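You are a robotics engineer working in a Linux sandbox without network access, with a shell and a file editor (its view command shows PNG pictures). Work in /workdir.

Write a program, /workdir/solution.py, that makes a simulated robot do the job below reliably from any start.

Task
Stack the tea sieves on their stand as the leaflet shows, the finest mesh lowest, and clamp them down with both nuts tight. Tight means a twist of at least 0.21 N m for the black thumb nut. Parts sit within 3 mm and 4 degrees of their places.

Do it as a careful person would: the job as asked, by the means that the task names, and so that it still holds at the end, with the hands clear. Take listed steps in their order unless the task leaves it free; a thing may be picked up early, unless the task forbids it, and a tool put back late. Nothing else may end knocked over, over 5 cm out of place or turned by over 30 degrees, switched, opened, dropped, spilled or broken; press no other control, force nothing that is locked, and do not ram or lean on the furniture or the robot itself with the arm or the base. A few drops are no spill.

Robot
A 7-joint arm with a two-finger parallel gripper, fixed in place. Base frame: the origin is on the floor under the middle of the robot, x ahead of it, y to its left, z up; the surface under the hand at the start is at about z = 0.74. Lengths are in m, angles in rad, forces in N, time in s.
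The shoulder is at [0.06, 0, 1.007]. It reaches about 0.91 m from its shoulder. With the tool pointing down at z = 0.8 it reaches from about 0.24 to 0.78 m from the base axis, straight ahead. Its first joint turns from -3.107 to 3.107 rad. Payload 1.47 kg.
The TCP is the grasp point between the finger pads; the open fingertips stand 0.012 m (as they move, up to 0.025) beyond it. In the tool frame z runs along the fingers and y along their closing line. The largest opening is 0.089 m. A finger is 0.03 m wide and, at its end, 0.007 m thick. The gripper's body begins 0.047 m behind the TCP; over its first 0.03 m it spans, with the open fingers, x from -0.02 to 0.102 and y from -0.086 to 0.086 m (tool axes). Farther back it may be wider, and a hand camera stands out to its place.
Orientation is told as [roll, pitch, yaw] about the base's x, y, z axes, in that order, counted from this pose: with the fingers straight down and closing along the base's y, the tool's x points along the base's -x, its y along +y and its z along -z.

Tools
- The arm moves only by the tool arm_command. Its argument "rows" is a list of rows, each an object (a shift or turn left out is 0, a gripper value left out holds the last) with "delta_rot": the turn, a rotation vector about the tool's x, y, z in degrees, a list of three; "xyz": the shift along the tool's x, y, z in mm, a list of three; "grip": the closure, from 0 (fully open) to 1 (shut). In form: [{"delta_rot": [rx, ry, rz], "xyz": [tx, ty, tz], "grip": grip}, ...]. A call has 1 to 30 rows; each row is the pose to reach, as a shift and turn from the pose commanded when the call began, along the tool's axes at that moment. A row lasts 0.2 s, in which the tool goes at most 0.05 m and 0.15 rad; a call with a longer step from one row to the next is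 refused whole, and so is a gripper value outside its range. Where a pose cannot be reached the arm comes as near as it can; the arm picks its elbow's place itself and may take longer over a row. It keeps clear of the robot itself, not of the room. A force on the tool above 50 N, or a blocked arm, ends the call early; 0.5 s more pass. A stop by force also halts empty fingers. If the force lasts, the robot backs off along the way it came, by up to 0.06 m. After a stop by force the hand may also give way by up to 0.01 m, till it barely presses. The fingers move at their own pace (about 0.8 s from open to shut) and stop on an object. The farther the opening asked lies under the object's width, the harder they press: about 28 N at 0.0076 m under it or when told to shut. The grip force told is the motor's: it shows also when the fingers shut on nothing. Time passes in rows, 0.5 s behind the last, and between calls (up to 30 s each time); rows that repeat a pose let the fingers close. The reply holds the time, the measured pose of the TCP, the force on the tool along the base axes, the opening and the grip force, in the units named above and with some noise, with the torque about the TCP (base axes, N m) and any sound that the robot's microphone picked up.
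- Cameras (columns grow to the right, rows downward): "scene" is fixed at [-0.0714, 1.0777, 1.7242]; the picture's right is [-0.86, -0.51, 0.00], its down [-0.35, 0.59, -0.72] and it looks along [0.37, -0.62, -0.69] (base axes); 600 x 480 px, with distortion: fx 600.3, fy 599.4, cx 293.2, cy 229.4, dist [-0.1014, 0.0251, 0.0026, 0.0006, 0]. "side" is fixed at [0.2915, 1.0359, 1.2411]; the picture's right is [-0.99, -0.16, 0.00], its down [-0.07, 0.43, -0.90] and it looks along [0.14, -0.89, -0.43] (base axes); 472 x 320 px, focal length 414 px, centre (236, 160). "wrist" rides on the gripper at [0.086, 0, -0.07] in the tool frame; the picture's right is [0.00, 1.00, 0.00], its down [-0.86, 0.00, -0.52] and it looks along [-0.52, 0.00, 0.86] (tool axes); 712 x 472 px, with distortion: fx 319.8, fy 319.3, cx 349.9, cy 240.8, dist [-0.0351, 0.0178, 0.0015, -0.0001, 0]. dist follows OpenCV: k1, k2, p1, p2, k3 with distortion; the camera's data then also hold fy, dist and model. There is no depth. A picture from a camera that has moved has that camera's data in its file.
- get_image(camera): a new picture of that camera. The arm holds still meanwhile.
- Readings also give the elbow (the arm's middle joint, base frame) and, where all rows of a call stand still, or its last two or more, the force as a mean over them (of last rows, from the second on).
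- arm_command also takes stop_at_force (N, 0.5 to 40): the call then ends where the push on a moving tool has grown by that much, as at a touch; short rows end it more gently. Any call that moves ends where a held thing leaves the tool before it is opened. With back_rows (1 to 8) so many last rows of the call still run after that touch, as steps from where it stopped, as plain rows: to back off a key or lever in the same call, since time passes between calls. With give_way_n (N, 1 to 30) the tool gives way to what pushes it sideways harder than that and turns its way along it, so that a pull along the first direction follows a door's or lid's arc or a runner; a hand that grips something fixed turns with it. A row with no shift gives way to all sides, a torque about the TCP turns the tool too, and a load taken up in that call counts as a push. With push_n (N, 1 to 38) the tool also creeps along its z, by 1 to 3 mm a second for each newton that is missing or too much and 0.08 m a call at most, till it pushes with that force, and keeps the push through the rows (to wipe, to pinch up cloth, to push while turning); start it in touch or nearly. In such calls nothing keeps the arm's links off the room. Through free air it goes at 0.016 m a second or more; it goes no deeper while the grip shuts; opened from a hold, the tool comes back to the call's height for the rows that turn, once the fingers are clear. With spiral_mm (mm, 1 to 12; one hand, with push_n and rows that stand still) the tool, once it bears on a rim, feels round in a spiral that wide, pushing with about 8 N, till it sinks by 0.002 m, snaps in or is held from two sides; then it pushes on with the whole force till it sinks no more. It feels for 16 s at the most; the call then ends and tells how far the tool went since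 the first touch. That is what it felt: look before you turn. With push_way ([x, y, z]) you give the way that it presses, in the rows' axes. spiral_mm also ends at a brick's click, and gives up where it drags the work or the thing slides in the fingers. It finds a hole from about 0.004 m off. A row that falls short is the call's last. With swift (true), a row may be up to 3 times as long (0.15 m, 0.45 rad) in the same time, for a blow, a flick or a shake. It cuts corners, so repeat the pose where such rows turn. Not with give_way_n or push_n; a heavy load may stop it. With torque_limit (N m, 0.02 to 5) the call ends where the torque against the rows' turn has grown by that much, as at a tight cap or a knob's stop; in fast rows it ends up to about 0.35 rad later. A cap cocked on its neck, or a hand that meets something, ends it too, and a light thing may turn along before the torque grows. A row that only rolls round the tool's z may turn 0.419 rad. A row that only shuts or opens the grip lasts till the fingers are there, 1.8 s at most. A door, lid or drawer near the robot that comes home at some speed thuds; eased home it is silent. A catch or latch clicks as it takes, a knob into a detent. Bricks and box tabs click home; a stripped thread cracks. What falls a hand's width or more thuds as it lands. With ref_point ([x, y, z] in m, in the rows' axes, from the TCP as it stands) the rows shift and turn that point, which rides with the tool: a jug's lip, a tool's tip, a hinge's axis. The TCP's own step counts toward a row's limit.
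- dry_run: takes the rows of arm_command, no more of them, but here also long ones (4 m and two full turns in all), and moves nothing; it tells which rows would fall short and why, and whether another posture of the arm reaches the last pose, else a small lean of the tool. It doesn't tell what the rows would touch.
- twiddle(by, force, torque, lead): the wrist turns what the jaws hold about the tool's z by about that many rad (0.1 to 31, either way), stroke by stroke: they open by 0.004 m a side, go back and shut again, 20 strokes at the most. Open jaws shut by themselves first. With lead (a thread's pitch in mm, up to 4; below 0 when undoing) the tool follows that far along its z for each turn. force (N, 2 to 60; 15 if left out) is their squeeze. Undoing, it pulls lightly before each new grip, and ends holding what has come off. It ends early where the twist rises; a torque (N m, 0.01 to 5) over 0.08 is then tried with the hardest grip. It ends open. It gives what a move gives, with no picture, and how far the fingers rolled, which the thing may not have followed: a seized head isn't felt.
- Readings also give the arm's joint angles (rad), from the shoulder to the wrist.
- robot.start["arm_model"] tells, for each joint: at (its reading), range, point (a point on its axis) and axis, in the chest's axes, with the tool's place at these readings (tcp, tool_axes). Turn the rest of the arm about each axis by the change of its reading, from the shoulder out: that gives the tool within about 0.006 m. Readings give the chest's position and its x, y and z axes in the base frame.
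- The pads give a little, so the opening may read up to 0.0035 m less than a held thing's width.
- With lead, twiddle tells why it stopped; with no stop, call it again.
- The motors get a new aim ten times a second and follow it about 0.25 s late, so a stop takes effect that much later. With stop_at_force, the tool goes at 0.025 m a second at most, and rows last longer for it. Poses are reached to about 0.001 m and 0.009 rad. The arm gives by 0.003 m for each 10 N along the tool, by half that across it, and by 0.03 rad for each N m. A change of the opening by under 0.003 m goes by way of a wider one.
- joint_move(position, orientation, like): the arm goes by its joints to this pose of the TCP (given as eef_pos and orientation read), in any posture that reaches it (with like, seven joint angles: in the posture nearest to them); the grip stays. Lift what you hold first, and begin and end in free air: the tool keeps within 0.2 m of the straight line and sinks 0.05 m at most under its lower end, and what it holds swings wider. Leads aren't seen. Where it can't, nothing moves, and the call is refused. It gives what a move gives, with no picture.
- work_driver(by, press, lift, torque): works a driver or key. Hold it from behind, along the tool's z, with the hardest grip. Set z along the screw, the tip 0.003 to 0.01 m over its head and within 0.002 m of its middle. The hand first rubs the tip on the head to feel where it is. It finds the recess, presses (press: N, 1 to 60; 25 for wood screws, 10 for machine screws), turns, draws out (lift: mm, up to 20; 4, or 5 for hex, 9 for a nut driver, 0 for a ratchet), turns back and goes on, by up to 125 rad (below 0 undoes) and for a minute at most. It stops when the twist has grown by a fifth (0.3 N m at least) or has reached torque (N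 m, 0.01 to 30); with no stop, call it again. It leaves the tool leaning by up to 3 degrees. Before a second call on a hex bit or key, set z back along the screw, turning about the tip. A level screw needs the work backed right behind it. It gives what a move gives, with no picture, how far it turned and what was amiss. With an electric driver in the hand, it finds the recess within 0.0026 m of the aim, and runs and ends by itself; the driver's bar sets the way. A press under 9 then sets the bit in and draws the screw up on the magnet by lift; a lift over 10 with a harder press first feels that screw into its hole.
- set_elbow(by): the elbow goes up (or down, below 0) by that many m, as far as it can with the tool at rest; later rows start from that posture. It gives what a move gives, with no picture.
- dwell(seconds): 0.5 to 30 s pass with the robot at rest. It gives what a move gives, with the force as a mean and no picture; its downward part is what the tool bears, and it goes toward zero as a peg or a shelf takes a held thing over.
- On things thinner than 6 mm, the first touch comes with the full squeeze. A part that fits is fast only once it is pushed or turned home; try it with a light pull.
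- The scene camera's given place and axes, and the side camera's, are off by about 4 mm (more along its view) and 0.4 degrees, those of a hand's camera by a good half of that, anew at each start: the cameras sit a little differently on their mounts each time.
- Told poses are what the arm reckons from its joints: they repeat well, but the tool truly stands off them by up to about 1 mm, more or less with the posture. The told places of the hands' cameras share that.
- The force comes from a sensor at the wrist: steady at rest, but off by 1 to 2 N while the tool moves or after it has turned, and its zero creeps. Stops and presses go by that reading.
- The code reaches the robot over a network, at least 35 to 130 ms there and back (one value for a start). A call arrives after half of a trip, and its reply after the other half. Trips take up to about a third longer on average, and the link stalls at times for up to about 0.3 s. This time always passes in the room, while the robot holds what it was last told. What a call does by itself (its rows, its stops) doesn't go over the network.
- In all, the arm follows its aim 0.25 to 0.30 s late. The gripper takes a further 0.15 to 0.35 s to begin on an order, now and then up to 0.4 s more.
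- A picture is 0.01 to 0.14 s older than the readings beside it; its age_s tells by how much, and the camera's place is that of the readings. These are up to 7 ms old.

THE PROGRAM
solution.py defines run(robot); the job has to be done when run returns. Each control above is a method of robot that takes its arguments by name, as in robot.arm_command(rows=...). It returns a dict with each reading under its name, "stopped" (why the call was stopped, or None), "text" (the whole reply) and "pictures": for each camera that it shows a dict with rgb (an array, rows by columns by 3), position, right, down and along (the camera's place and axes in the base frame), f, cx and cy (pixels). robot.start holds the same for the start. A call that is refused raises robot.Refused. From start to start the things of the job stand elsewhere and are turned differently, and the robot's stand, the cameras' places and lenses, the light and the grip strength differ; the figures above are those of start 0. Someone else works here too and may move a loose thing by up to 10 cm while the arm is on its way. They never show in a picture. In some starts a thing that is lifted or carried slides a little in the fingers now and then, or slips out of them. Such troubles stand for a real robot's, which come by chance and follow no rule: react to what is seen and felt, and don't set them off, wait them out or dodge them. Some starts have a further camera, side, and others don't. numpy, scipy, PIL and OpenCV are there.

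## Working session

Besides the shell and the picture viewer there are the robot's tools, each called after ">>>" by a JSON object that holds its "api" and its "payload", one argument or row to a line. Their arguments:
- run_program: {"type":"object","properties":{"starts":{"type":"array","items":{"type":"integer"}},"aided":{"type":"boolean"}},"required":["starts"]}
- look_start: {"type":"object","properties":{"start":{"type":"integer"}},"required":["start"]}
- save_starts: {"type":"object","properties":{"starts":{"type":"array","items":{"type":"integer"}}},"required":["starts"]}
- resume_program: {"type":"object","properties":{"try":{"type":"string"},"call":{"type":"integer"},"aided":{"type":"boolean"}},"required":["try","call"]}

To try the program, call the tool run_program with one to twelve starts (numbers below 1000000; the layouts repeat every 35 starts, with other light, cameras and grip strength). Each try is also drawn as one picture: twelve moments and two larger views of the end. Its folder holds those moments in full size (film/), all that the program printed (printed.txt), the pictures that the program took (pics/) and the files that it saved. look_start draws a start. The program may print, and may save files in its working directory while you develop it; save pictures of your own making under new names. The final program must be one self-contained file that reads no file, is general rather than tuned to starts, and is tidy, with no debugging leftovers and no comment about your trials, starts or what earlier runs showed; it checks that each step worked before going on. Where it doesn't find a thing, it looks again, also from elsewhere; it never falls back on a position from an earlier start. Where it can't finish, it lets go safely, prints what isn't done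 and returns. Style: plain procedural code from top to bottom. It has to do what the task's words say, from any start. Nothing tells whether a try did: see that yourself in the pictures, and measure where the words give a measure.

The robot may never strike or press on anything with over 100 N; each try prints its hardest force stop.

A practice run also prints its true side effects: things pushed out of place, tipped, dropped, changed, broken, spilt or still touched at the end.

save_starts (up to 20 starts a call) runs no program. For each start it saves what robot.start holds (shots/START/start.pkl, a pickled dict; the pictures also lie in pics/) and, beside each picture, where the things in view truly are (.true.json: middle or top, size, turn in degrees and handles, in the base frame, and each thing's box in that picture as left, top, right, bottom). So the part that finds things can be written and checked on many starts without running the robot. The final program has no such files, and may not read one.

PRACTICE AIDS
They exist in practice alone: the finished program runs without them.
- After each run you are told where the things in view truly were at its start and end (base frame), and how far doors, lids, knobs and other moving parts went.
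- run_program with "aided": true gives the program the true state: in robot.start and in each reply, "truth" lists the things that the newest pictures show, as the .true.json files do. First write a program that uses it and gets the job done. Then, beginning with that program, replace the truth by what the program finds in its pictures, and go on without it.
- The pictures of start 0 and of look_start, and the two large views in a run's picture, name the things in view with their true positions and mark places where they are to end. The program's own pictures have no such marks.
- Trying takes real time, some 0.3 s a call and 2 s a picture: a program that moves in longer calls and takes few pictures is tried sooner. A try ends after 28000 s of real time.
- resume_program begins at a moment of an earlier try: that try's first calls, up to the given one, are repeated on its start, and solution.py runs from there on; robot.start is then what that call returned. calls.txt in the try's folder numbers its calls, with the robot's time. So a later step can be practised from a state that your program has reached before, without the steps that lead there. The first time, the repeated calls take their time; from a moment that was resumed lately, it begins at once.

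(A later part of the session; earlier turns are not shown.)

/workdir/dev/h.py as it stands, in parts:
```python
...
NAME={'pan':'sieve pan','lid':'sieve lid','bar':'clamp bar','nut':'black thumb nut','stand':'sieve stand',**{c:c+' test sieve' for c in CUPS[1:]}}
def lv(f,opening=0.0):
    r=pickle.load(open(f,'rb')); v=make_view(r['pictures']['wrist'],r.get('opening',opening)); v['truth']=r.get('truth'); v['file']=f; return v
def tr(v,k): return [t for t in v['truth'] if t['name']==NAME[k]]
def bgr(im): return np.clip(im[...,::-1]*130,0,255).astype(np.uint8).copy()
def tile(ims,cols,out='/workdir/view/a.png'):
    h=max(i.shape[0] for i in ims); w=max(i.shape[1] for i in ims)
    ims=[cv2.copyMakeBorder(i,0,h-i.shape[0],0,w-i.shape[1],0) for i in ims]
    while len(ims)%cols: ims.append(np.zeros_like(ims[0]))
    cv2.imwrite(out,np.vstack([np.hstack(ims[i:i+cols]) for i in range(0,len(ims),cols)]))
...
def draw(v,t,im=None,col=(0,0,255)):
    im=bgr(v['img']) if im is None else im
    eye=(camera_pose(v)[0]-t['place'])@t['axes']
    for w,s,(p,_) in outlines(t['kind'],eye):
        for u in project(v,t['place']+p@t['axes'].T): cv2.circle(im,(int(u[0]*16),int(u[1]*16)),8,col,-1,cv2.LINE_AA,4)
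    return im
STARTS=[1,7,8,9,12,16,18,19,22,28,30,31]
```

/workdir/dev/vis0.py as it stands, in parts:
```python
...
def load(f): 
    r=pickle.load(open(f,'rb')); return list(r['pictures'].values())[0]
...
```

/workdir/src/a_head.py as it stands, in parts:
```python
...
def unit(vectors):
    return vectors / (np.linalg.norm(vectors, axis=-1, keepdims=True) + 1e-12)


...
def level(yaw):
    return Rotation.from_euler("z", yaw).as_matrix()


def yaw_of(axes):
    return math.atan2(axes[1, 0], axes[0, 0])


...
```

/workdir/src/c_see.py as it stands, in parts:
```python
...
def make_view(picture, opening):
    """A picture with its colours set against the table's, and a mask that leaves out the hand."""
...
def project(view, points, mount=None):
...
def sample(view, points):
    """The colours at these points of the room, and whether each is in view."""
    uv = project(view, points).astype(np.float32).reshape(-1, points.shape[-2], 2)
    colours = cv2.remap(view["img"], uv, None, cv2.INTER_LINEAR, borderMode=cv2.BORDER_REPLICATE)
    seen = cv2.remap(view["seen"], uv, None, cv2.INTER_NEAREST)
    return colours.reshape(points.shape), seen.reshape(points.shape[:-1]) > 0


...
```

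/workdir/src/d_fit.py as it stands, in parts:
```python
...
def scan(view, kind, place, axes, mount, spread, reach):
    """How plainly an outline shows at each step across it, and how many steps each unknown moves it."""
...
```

```bash
cd /workdir; cat > dev/t10.py <<'E'
from h import *
M=pickle.load(open('dev/mounts.pkl','rb'))
for mount in (M[0],np.load('dev/e0.npy')):
  state['mount']=mount
  for f,k in [('010_start0/sievepan_1','pan'),('010_start0/sievepan_4','pan'),('010_start0/sievepan_5','pan'),('010_start0/blacktes_5','black'),('011_start0/redtests_5','red'),('011_start0/nut_1','red'),('010_start0/sievepan_0','pan'),('010_start0/blacktes_0','black'),('010_start0/redtests_0','red')]:
    v=lv(f'runs/{f}.pkl',0.018); t=tr(v,k)[0]; c=np.array(t['centre'])+UP*.014
    g=fit([v],k,c,level(0),(.003,.003,.003,.04,.04,0)); o=''
    if tr(v,'stand'):
        s=tr(v,'stand')[0]; sc=np.array([*s['centre'][:2],TABLE]); q=fit([v],'stand',sc,level(np.radians(s['yaw'])),(.003,.003,0,0,0,.03)); o=(s['centre'],s['yaw'],round(q['share'],2),np.round((q['place']-sc)*1e3,1),round(np.degrees(yaw_of(q['axes'])),1))
    print(f[11:],t['centre'],np.round((g['place']-c)*1e3,1),'cam',np.round(v['position']-c,2),*o)
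E
python dev/t10.py
```

```text
sievepan_1 [0.345, 0.115, 0.784] [ 0.9 -2.8  0.5] cam [-0.05  0.09  0.08] [0.487, 0.111, 0.836] -91.0 0.51 [ 2.2 -3.4  0. ] -91.9
sievepan_4 [0.486, 0.111, 0.77] [ 1.3 -2.8 -0.3] cam [-0.05  0.09  0.12] [0.487, 0.111, 0.836] -91.0 0.65 [-0.1 -1.4  0. ] -91.7
sievepan_5 [0.486, 0.111, 0.77] [ 0.5 -2.5 -2.8] cam [-0.05  0.09  0.29] [0.487, 0.111, 0.836] -91.0 0.9 [-0.3 -0.9  0. ] -91.5
blacktes_5 [0.486, 0.111, 0.792] [ 0.  -2.  -0.6] cam [-0.05  0.09  0.26] [0.487, 0.111, 0.836] -91.0 0.83 [-0.5 -1.   0. ] -91.5
redtests_5 [0.486, 0.111, 0.88] [ 0.5 -2.3  0. ] cam [-0.05  0.09  0.18] [0.487, 0.111, 0.836] -91.0 0.62 [-0.  -1.1  0. ] -91.5
nut_1 [0.486, 0.111, 0.88] [0. 0. 0.] cam [0.   0.15 0.16] [0.487, 0.111, 0.836] -91.0 0.7 [-0.5 -2.7  0. ] -91.4
sievepan_0 [0.567, -0.23, 0.754] [ 0.8 -2.8 -0.7] cam [-0.05  0.09  0.11] [0.487, 0.111, 0.836] -91.0 0.0 [0. 0. 0.] -91.0
blacktes_0 [0.343, 0.286, 0.754] [ 0.9 -2.5  0.3] cam [-0.05  0.09  0.11] [0.487, 0.111, 0.836] -91.0 0.72 [ 0.8 -6.   0. ] -91.9
redtests_0 [0.484, 0.315, 0.754] [ 0.8 -1.7  0.1] cam [-0.05  0.09  0.11] [0.487, 0.111, 0.836] -91.0 0.0 [0. 0. 0.] -91.0
sievepan_1 [0.345, 0.115, 0.784] [-0.2 -3.1  0.2] cam [-0.05  0.09  0.08] [0.487, 0.111, 0.836] -91.0 0.51 [ 1.3 -3.1  0. ] -91.8
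sievepan_4 [0.486, 0.111, 0.77] [ 0.3 -3.  -0.5] cam [-0.05  0.09  0.12] [0.487, 0.111, 0.836] -91.0 0.65 [-1.  -1.5  0. ] -91.4
sievepan_5 [0.486, 0.111, 0.77] [ 0.2 -2.4 -2.9] cam [-0.05  0.09  0.29] [0.487, 0.111, 0.836] -91.0 0.77 [-0.6 -0.7  0. ] -91.2
blacktes_5 [0.486, 0.111, 0.792] [-0.5 -2.  -0.8] cam [-0.05  0.09  0.26] [0.487, 0.111, 0.836] -91.0 0.74 [-0.8 -0.9  0. ] -91.2
redtests_5 [0.486, 0.111, 0.88] [-0.4 -2.4 -0.1] cam [-0.05  0.09  0.18] [0.487, 0.111, 0.836] -91.0 0.58 [-0.3 -1.2  0. ] -91.1
nut_1 [0.486, 0.111, 0.88] [0. 0. 0.] cam [0.   0.15 0.16] [0.487, 0.111, 0.836] -91.0 0.64 [-0.5 -2.9  0. ] -91.1
sievepan_0 [0.567, -0.23, 0.754] [-0.2 -3.  -0.9] cam [-0.05  0.09  0.11] [0.487, 0.111, 0.836] -91.0 0.0 [0. 0. 0.] -91.0
blacktes_0 [0.343, 0.286, 0.754] [-0.2 -2.7  0.1] cam [-0.05  0.09  0.11] [0.487, 0.111, 0.836] -91.0 0.7 [ 0.7 -5.7  0. ] -91.7
redtests_0 [0.484, 0.315, 0.754] [-0.3 -1.9 -0.1] cam [-0.05  0.09  0.11] [0.487, 0.111, 0.836] -91.0 0.0 [0. 0. 0.] -91.0
```

```bash
cd /workdir; ls runs/010_start0/pics | head -5; ls runs/005_start0/pics | head -3; cat > dev/t11.py <<'E'
from h import *
import h
M=pickle.load(open('dev/mounts.pkl','rb'))
V=[lv(f'runs/005_start0/s{k}{j}.pkl',0.0) for k in range(4) for j in range(2)]
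t=tr(V[0],'stand')[0]; c=np.array([*t['centre'][:2],TABLE])
for v in V: print(np.round(v['position']-c,3),end=' ')
print()
for sel in (V[0::2],V[1::2],V):
    f=fit(sel,'empty stand',c,level(np.radians(t['yaw'])),(.003,.003,0,0,0,.03),(.003,)*3+(.004,)*3); print(f['share'],(f['place']-c)*1e3,f['mount']*1e3)
state['mount']=M[0]
for fn in ['sievepan_h','sievepan_1','sievepan_2']:
    v=lv(f'runs/010_start0/{fn}.pkl',0.01); print(np.round(v['position']-c,3))
ims=[draw(v,f) for v in (V[0],V[1],V[3],lv('runs/010_start0/blacktes_0.pkl'))]
tile(ims,2)
E
python dev/t11.py
```

```text
000_scene.json
000_scene.png
000_side.json
000_side.png
000_wrist.json
000_scene.json
000_scene.png
000_side.json
[-0.125  0.023  0.328] [-0.029  0.006  0.349] [0.    0.126 0.329] [0.    0.028 0.35 ] [0.124 0.022 0.329] [0.027 0.005 0.349] [ 0.022 -0.125  0.328] [ 0.004 -0.028  0.349] 
0.8460207612456747 [-0.2974 -0.1386  0.    ] [-1.1924  0.6468 -1.6379 -1.8611 -2.2705 -1.3112]
0.8974358974358975 [-0.149  -0.4865  0.    ] [-4.0905  2.064  -0.7404  1.3294  5.2992  0.3139]
0.8540145985401459 [-0.2249 -0.3104  0.    ] [-1.0206  1.9339 -1.1867  1.3404 -3.6049  2.9098]
[ 0.032 -0.254  0.205]
[-0.19   0.09   0.135]
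[-0.049  0.086  0.135]
```

View /workdir/view/a.png

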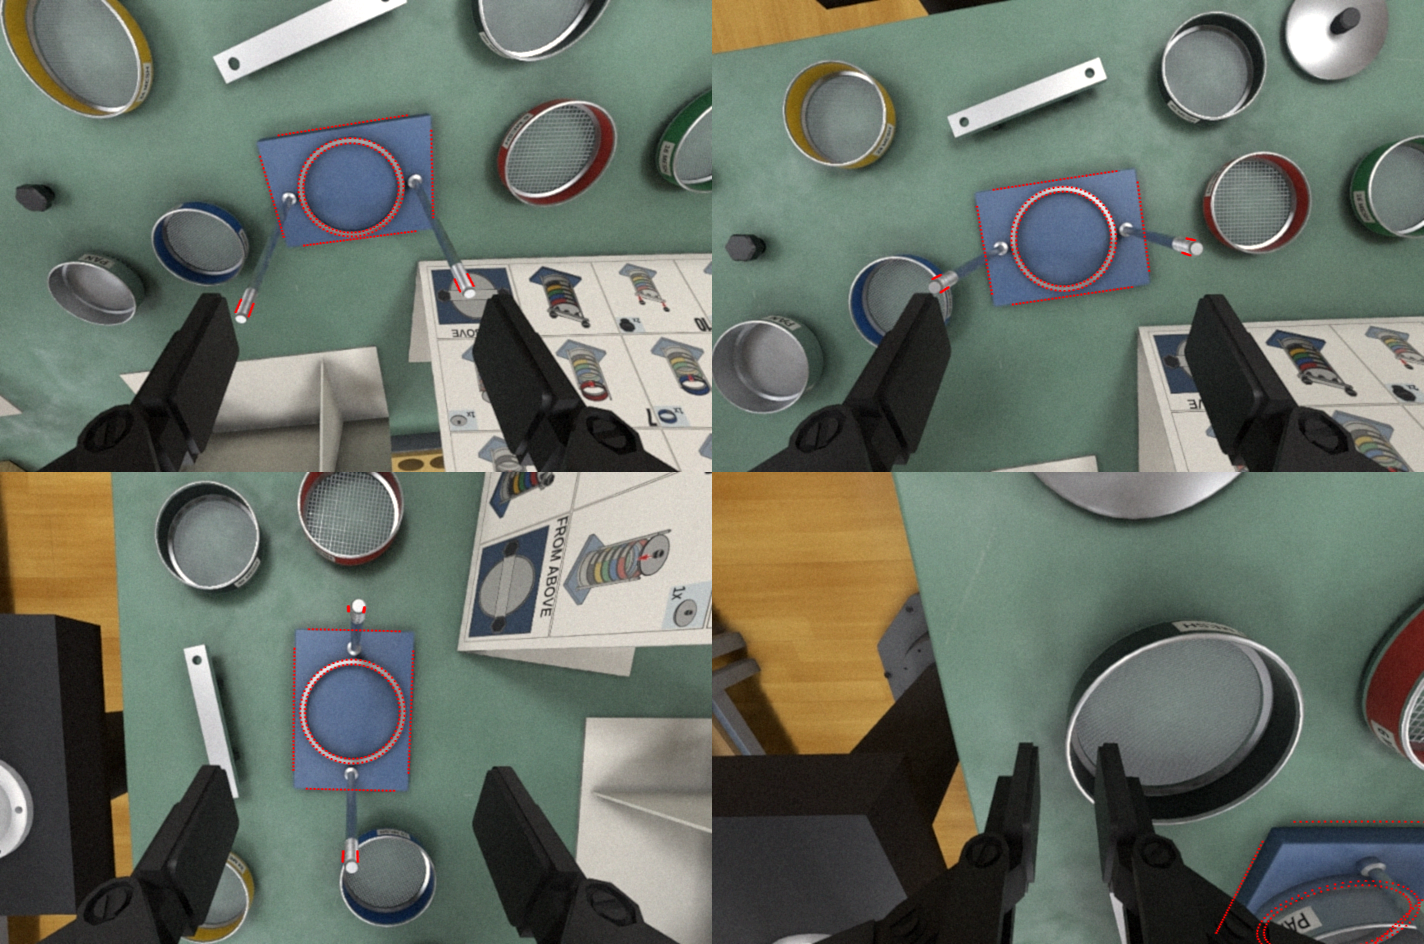

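```bash
cd /workdir; cat > dev/t12.py <<'E'
from h import *
from scipy.spatial.transform import Rotation as Rot
def rot_of(o): return Rot.from_euler('xyz', o).as_matrix() @ TOOL_DOWN
ims=[]
for d in (0,5):
    s=pickle.load(open(f'shots/{d}/start.pkl','rb')); v=make_view(s['pictures']['wrist'],0.089); p=np.array(s['eef_pos']); R=rot_of(s['orientation']); w=s['gripper_width']
    print(w,(v['position']-p)@R, (R.T@v['axes']).round(4), v['f'],v['fy'],v['cx'],v['cy'],v['dist'])
    for sg,x0 in ((-1,140),(1,440)):
        k=4; im=cv2.resize(np.clip((v['img'][280:420,x0:x0+120,::-1])**0.6*200,0,255).astype(np.uint8),None,fx=k,fy=k,interpolation=cv2.INTER_CUBIC)
        for x in (-.015,.015):
            for y in (0,.007):
                for z in (.012,-.012):
                    u=(project(v,p+R@np.array([x,sg*(w/2+y),z]))-(x0,280)+.5)*k; cv2.drawMarker(im,(int(u[0]),int(u[1])),(0,0,255) if x>0 else (255,0,0),0,8)
        ims.append(im)
tile(ims,4)
E
python dev/t12.py
```

```text
0.0888 [ 0.086  0.    -0.071] [[ 0.0008 -0.8552 -0.5182]
 [ 1.      0.0009  0.    ]
 [ 0.0005 -0.5182  0.8552]] 319.8 319.3 349.9 240.8 [-0.0351  0.0178  0.0015 -0.0001  0.    ]
0.0889 [ 0.0854  0.0006 -0.0711] [[-0.     -0.8559 -0.5172]
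 [ 1.      0.0006 -0.0011]
 [ 0.0013 -0.5172  0.8559]] 319.8 319.3 349.9 240.8 [-0.0351  0.0178  0.0015 -0.0001  0.    ]
```

View /workdir/view/a.png

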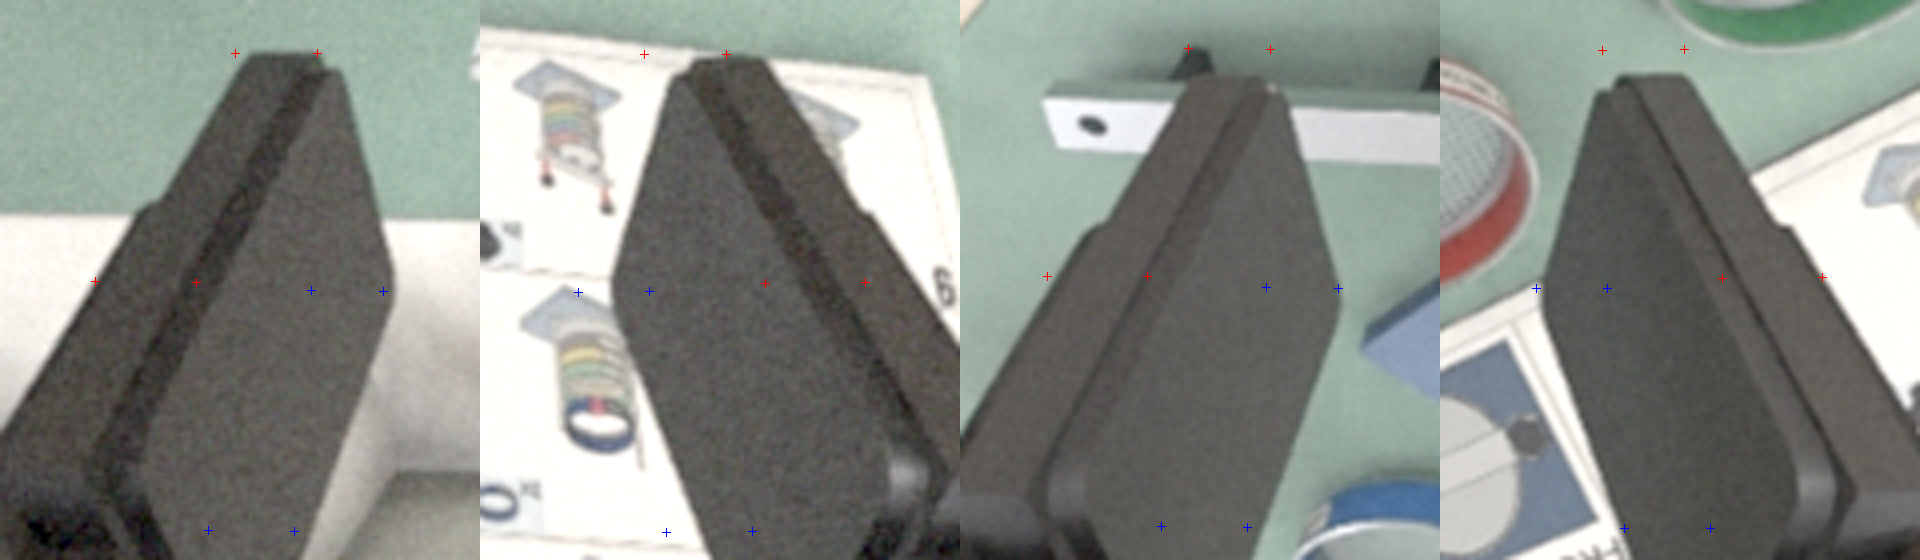

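```bash
cd /workdir; cat > dev/t13.py <<'E'
from h import *
import h
from scipy.spatial.transform import Rotation as Rot
def rot_of(o): return Rot.from_euler('xyz', o).as_matrix() @ TOOL_DOWN
A=[];V=[]
for d in range(35):
    state.pop('tint',None)
    s=pickle.load(open(f'shots/{d}/start.pkl','rb')); v=make_view(s['pictures']['wrist'],0.089); v['seen'][:]=1; p=np.array(s['eef_pos']); R=rot_of(s['orientation']); w=s['gripper_width']
    A.append([*((v['position']-p)@R*1e3),*(Rot.from_matrix(R.T@v['axes']@np.array([[0,-.8556,-.5177],[1,0,0],[0,-.5177,.8556]]).T).as_rotvec()*1e3),w*1e3]); V.append(v)
A=np.array(A); print(A.mean(0),A.std(0)); print(v['position'],v['right'],s['eef_pos'],s['orientation'])
RC=np.array([[0,-.8556,-.5177],[1,0,0],[0,-.5177,.8556]]); TC=A.mean(0)[:3]/1e3; TC[1]=0
L=np.array([[(.015,.0505,-.003),(.015,.0505,.010)],[(.015,.0495,.012),(.015,.046,.012)],[(.011,.0444,.0115),(-.011,.0444,.0115)],[(-.0145,.0444,.008),(-.0145,.0444,-.010)],[(.015,.0525,-.022),(.015,.0525,-.009)]])
def ol(kind,eye):
    out=[]
    for a,b in L:
        for m in (1,-1):
            P=np.linspace(a,b,8)*(1,m,1); out.append((BRIGHT,-1,(P,np.tile(unit(P[-1]-P[0])*m*SG,(8,1)))))
    return out
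h.outlines=ol; SG=1
def tool(v): R=v['axes']@RC.T; return v['position']-R@TC,R
for SG in (1,-1): print(SG,[round(fit([v],'f',*tool(v),(.002,.002,.002,0,0,0))['share'],2) for v in V[:6]])
pickle.dump((TC,),open('dev/tc.pkl','wb'))
E
python dev/t13.py
```

```text
[ 85.7099   0.0592 -70.958    0.1912   0.5654   0.1399  88.8171] [0.3373 0.3949 0.1823 0.955  1.0273 0.9696 0.0845]
[0.3721 0.0652 1.0743] [-0.0003  1.     -0.0002] [0.4582, 0.0654, 1.0032] [0.0, 0.0, 0.0]
1 [np.float64(0.74), np.float64(0.78), np.float64(0.61), np.float64(0.82), np.float64(0.71), np.float64(0.79)]
-1 [np.float64(0.14), np.float64(0.19), np.float64(0.1), np.float64(0.15), np.float64(0.16), np.float64(0.12)]
```

```bash
cd /workdir; cat > dev/t14.py <<'E'
from h import *
import h
from scipy.spatial.transform import Rotation as Rot
V=[]
for d in sorted(glob.glob('shots/*/start.pkl'),key=lambda s:int(s.split('/')[1])):
    state.pop('tint',None); s=pickle.load(open(d,'rb')); v=make_view(s['pictures']['wrist'],0.089); v['seen'][:]=1; V.append(v)
a=np.arcsin(0.5177)-0.0005
RC=np.array([[0,-np.cos(a),-np.sin(a)],[1,0,0],[0,-np.sin(a),np.cos(a)]]); TC=np.array([.0857,0,-.071]); print(a)
L=np.array([[(.015,.0505,-.003),(.015,.0505,.009)],[(.015,.049,.012),(.015,.0465,.012)],[(.009,.0444,.0115),(-.009,.0444,.0115)],[(-.0145,.0444,.005),(-.0145,.0444,-.012)],[(.015,.0525,-.020),(.015,.0525,-.009)]])
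def ol(kind,eye):
    out=[]
    for a,b in L:
        for m in (1,-1):
            P=np.linspace(a,b,8)*(1,m,1); out.append((BRIGHT,-1,(P,np.tile(unit(P[-1]-P[0])*m,(8,1)))))
    return out
h.outlines=ol
def tool(v): R=v['axes']@RC.T; return v['position']-R@TC,R
free=[(0,1,0),(0,0,1),(0,0,1),(1,0,0),(0,1,0)]
for it in range(5):
    T=[];O=[];Sh=[]
    for v in V:
        p,R=tool(v); f=fit([v],'f',p,R,(.002,.002,.002,0,0,0)); T.append((f['place']-p)@R); Sh.append(f['share'])
        an,sl=scan(v,'f',f['place'],R,np.zeros(6),np.array([.001]*3+[0]*9),12)
        k=an[:,1:-1].argmax(1)+1; i=np.arange(len(k)); b,c,e=an[i,k-1],an[i,k],an[i,k+1]
        off=k-12+np.clip(.5*(b-e)/np.minimum(b-2*c+e,-1e-9),-1,1)
        fr=np.array([np.array(free[j//16])*(1,1 if j%16<8 else -1,1) for j in range(80)])
        O.append(np.where(c>0.1,off/(sl[:,:3]*fr).sum(1),np.nan))
    T=np.array(T); O=np.nanmedian(np.array(O).reshape(-1,5,2,8),axis=(0,2)); ok=np.array(Sh)>0.6
    print('T',T[ok].mean(0)*1e3,T[ok].std(0)*1e3,np.round(np.percentile(Sh,[0,10,50]),2),np.abs(O).max().round(2))
    for j in range(5):
        c=np.polyfit(np.linspace(0,1,8),O[j],1)
        for e in (0,1): L[j,e]+=np.array(free[j])*np.polyval(c,e)/1e3
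    L+=T[ok].mean(0)*(1,0,1)*(it<4)
print(O.round(2)); print((L*1e3).round(2).tolist()); print((T[[0,1,7,8,9,12,16,18,19,22,28,30,31]]*1e3).round(1))
E
python dev/t14.py
```

```text
0.543660466632458
T [ 0.8954 -0.1395 -2.0128] [1.3974 1.2298 2.2605] [0.44 0.66 0.78] 1.27
T [ 0.155  -0.0716 -0.3973] [1.6903 1.2579 2.508 ] [0.81 0.91 0.99] 0.12
T [ 0.0042 -0.0711 -0.0184] [1.694  1.2588 2.4998] [0.8  0.91 0.99] 0.06
T [ 0.0052 -0.071  -0.0056] [1.6947 1.2588 2.4983] [0.8  0.91 0.99] 0.05
T [ 0.0048 -0.071  -0.0017] [1.6946 1.2587 2.4982] [0.8  0.91 0.99] 0.05
[[-0.01  0.   -0.01 -0.01  0.01  0.    0.   -0.02]
 [-0.05  0.01  0.01  0.01  0.03 -0.   -0.   -0.04]
 [ 0.03 -0.   -0.05  0.    0.02  0.    0.02 -0.01]
 [-0.01 -0.02  0.02  0.01 -0.02 -0.   -0.01 -0.01]
 [-0.01 -0.   -0.01  0.   -0.    0.   -0.   -0.01]]
[[[16.06, 51.75, -5.43], [16.06, 51.74, 6.57]], [[16.06, 49.0, 9.18], [16.06, 46.5, 9.1]], [[10.06, 44.4, 9.63], [-7.94, 44.4, 9.65]], [[-13.74, 44.4, 2.57], [-13.79, 44.4, -14.43]], [[16.06, 52.66, -22.43], [16.06, 52.61, -11.43]]]
[[-0.2  2.   1.6]
 [ 3.1  0.2 -1.4]
 [ 1.5 -1.1  0.8]
 [-0.3 -2.7  1. ]
 [-1.5  0.9  2.2]
 [-0.7  0.6  0.9]
 [-2.1 -1.2  1.1]
 [ 1.2 -1.5  1.6]
 [ 0.8  0.8  2.3]
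 [-0.8 -0.3 -0.3]
 [-1.   0.   2.6]
 [-1.2 -1.6  2.6]
 [ 4.9  1.7 -3.4]]
```

```bash
cd /workdir; cat > dev/t15.py <<'E'
from h import *
import os
from scipy.spatial.transform import Rotation as Rot
def rot_of(o): return Rot.from_euler('xyz', o).as_matrix() @ TOOL_DOWN
for d in STARTS:
    seen={}
    for n in [f's{k}' for k in range(5)]+[f'c{k}' for k in range(4)]+[f'h{k}' for k in range(7)]:
        f=f'runs/014_start{d}/{n}.pkl'
        if not os.path.exists(f): continue
        for t in pickle.load(open(f,'rb'))['truth']:
            l=seen.setdefault(t['name'],[])
            if all(np.linalg.norm(np.array(t['centre'])-c)>0.003 for _,c in l): l.append((n,t['centre']))
    print(d,[(k,l) for k,l in seen.items() if len(l)>1+('nut' in k) and k in NAME.values()])
ims=[];C=[]
for d in range(35):
    s=pickle.load(open(f'shots/{d}/start.pkl','rb')); p=np.array(s['eef_pos']); R=rot_of(s['orientation'])
    for cam in s['pictures']:
        if cam=='wrist': continue
        pic=s['pictures'][cam]; e=unit((pic['position']-p)@R); C.append((d,cam,e,np.linalg.norm(pic['position']-p),pic,p,R))
for key in (lambda c:abs(c[2][0]),lambda c:abs(c[2][1])):
    for d,cam,e,dist,pic,p,R in sorted(C,key=lambda c:-key(c)+0.1*c[3])[:2]:
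        v=make_view(pic,0); v['img']=pic['rgb'].astype(np.float32)/130; print(d,cam,e,dist)
        ax=1 if abs(e[0])>abs(e[1]) else 0
        g=np.arange(-.15,.15,.0008); z=np.arange(-.3,.04,.0008); P=np.zeros((len(z),len(g),3)); P[...,ax]=g; P[...,2]=z[:,None]
        im=bgr(sample(v,p+P@R.T)[0])
        for t in np.arange(-.1,.11,.05): cv2.line(im,(int((t+.15)/.0008),0),(int((t+.15)/.0008),999),(0,255,255),1)
        for t in np.arange(-.25,.01,.05): cv2.line(im,(0,int((t+.3)/.0008)),(999,int((t+.3)/.0008)),(0,255,255),1)
        ims.append(im)
tile(ims,4)
E
python dev/t15.py
```

```text
1 []
7 []
8 []
9 []
12 []
16 []
18 []
19 []
22 []
28 []
30 []
31 []
15 side [ 0.9961  0.0823 -0.0324] 0.7120771095885612
4 side [ 0.9758  0.1908 -0.1068] 0.6568478438725365
17 side [-0.1534 -0.9825 -0.1053] 0.817304747325011
0 side [ 0.1178  0.9714 -0.206 ] 0.8013038187853594
```

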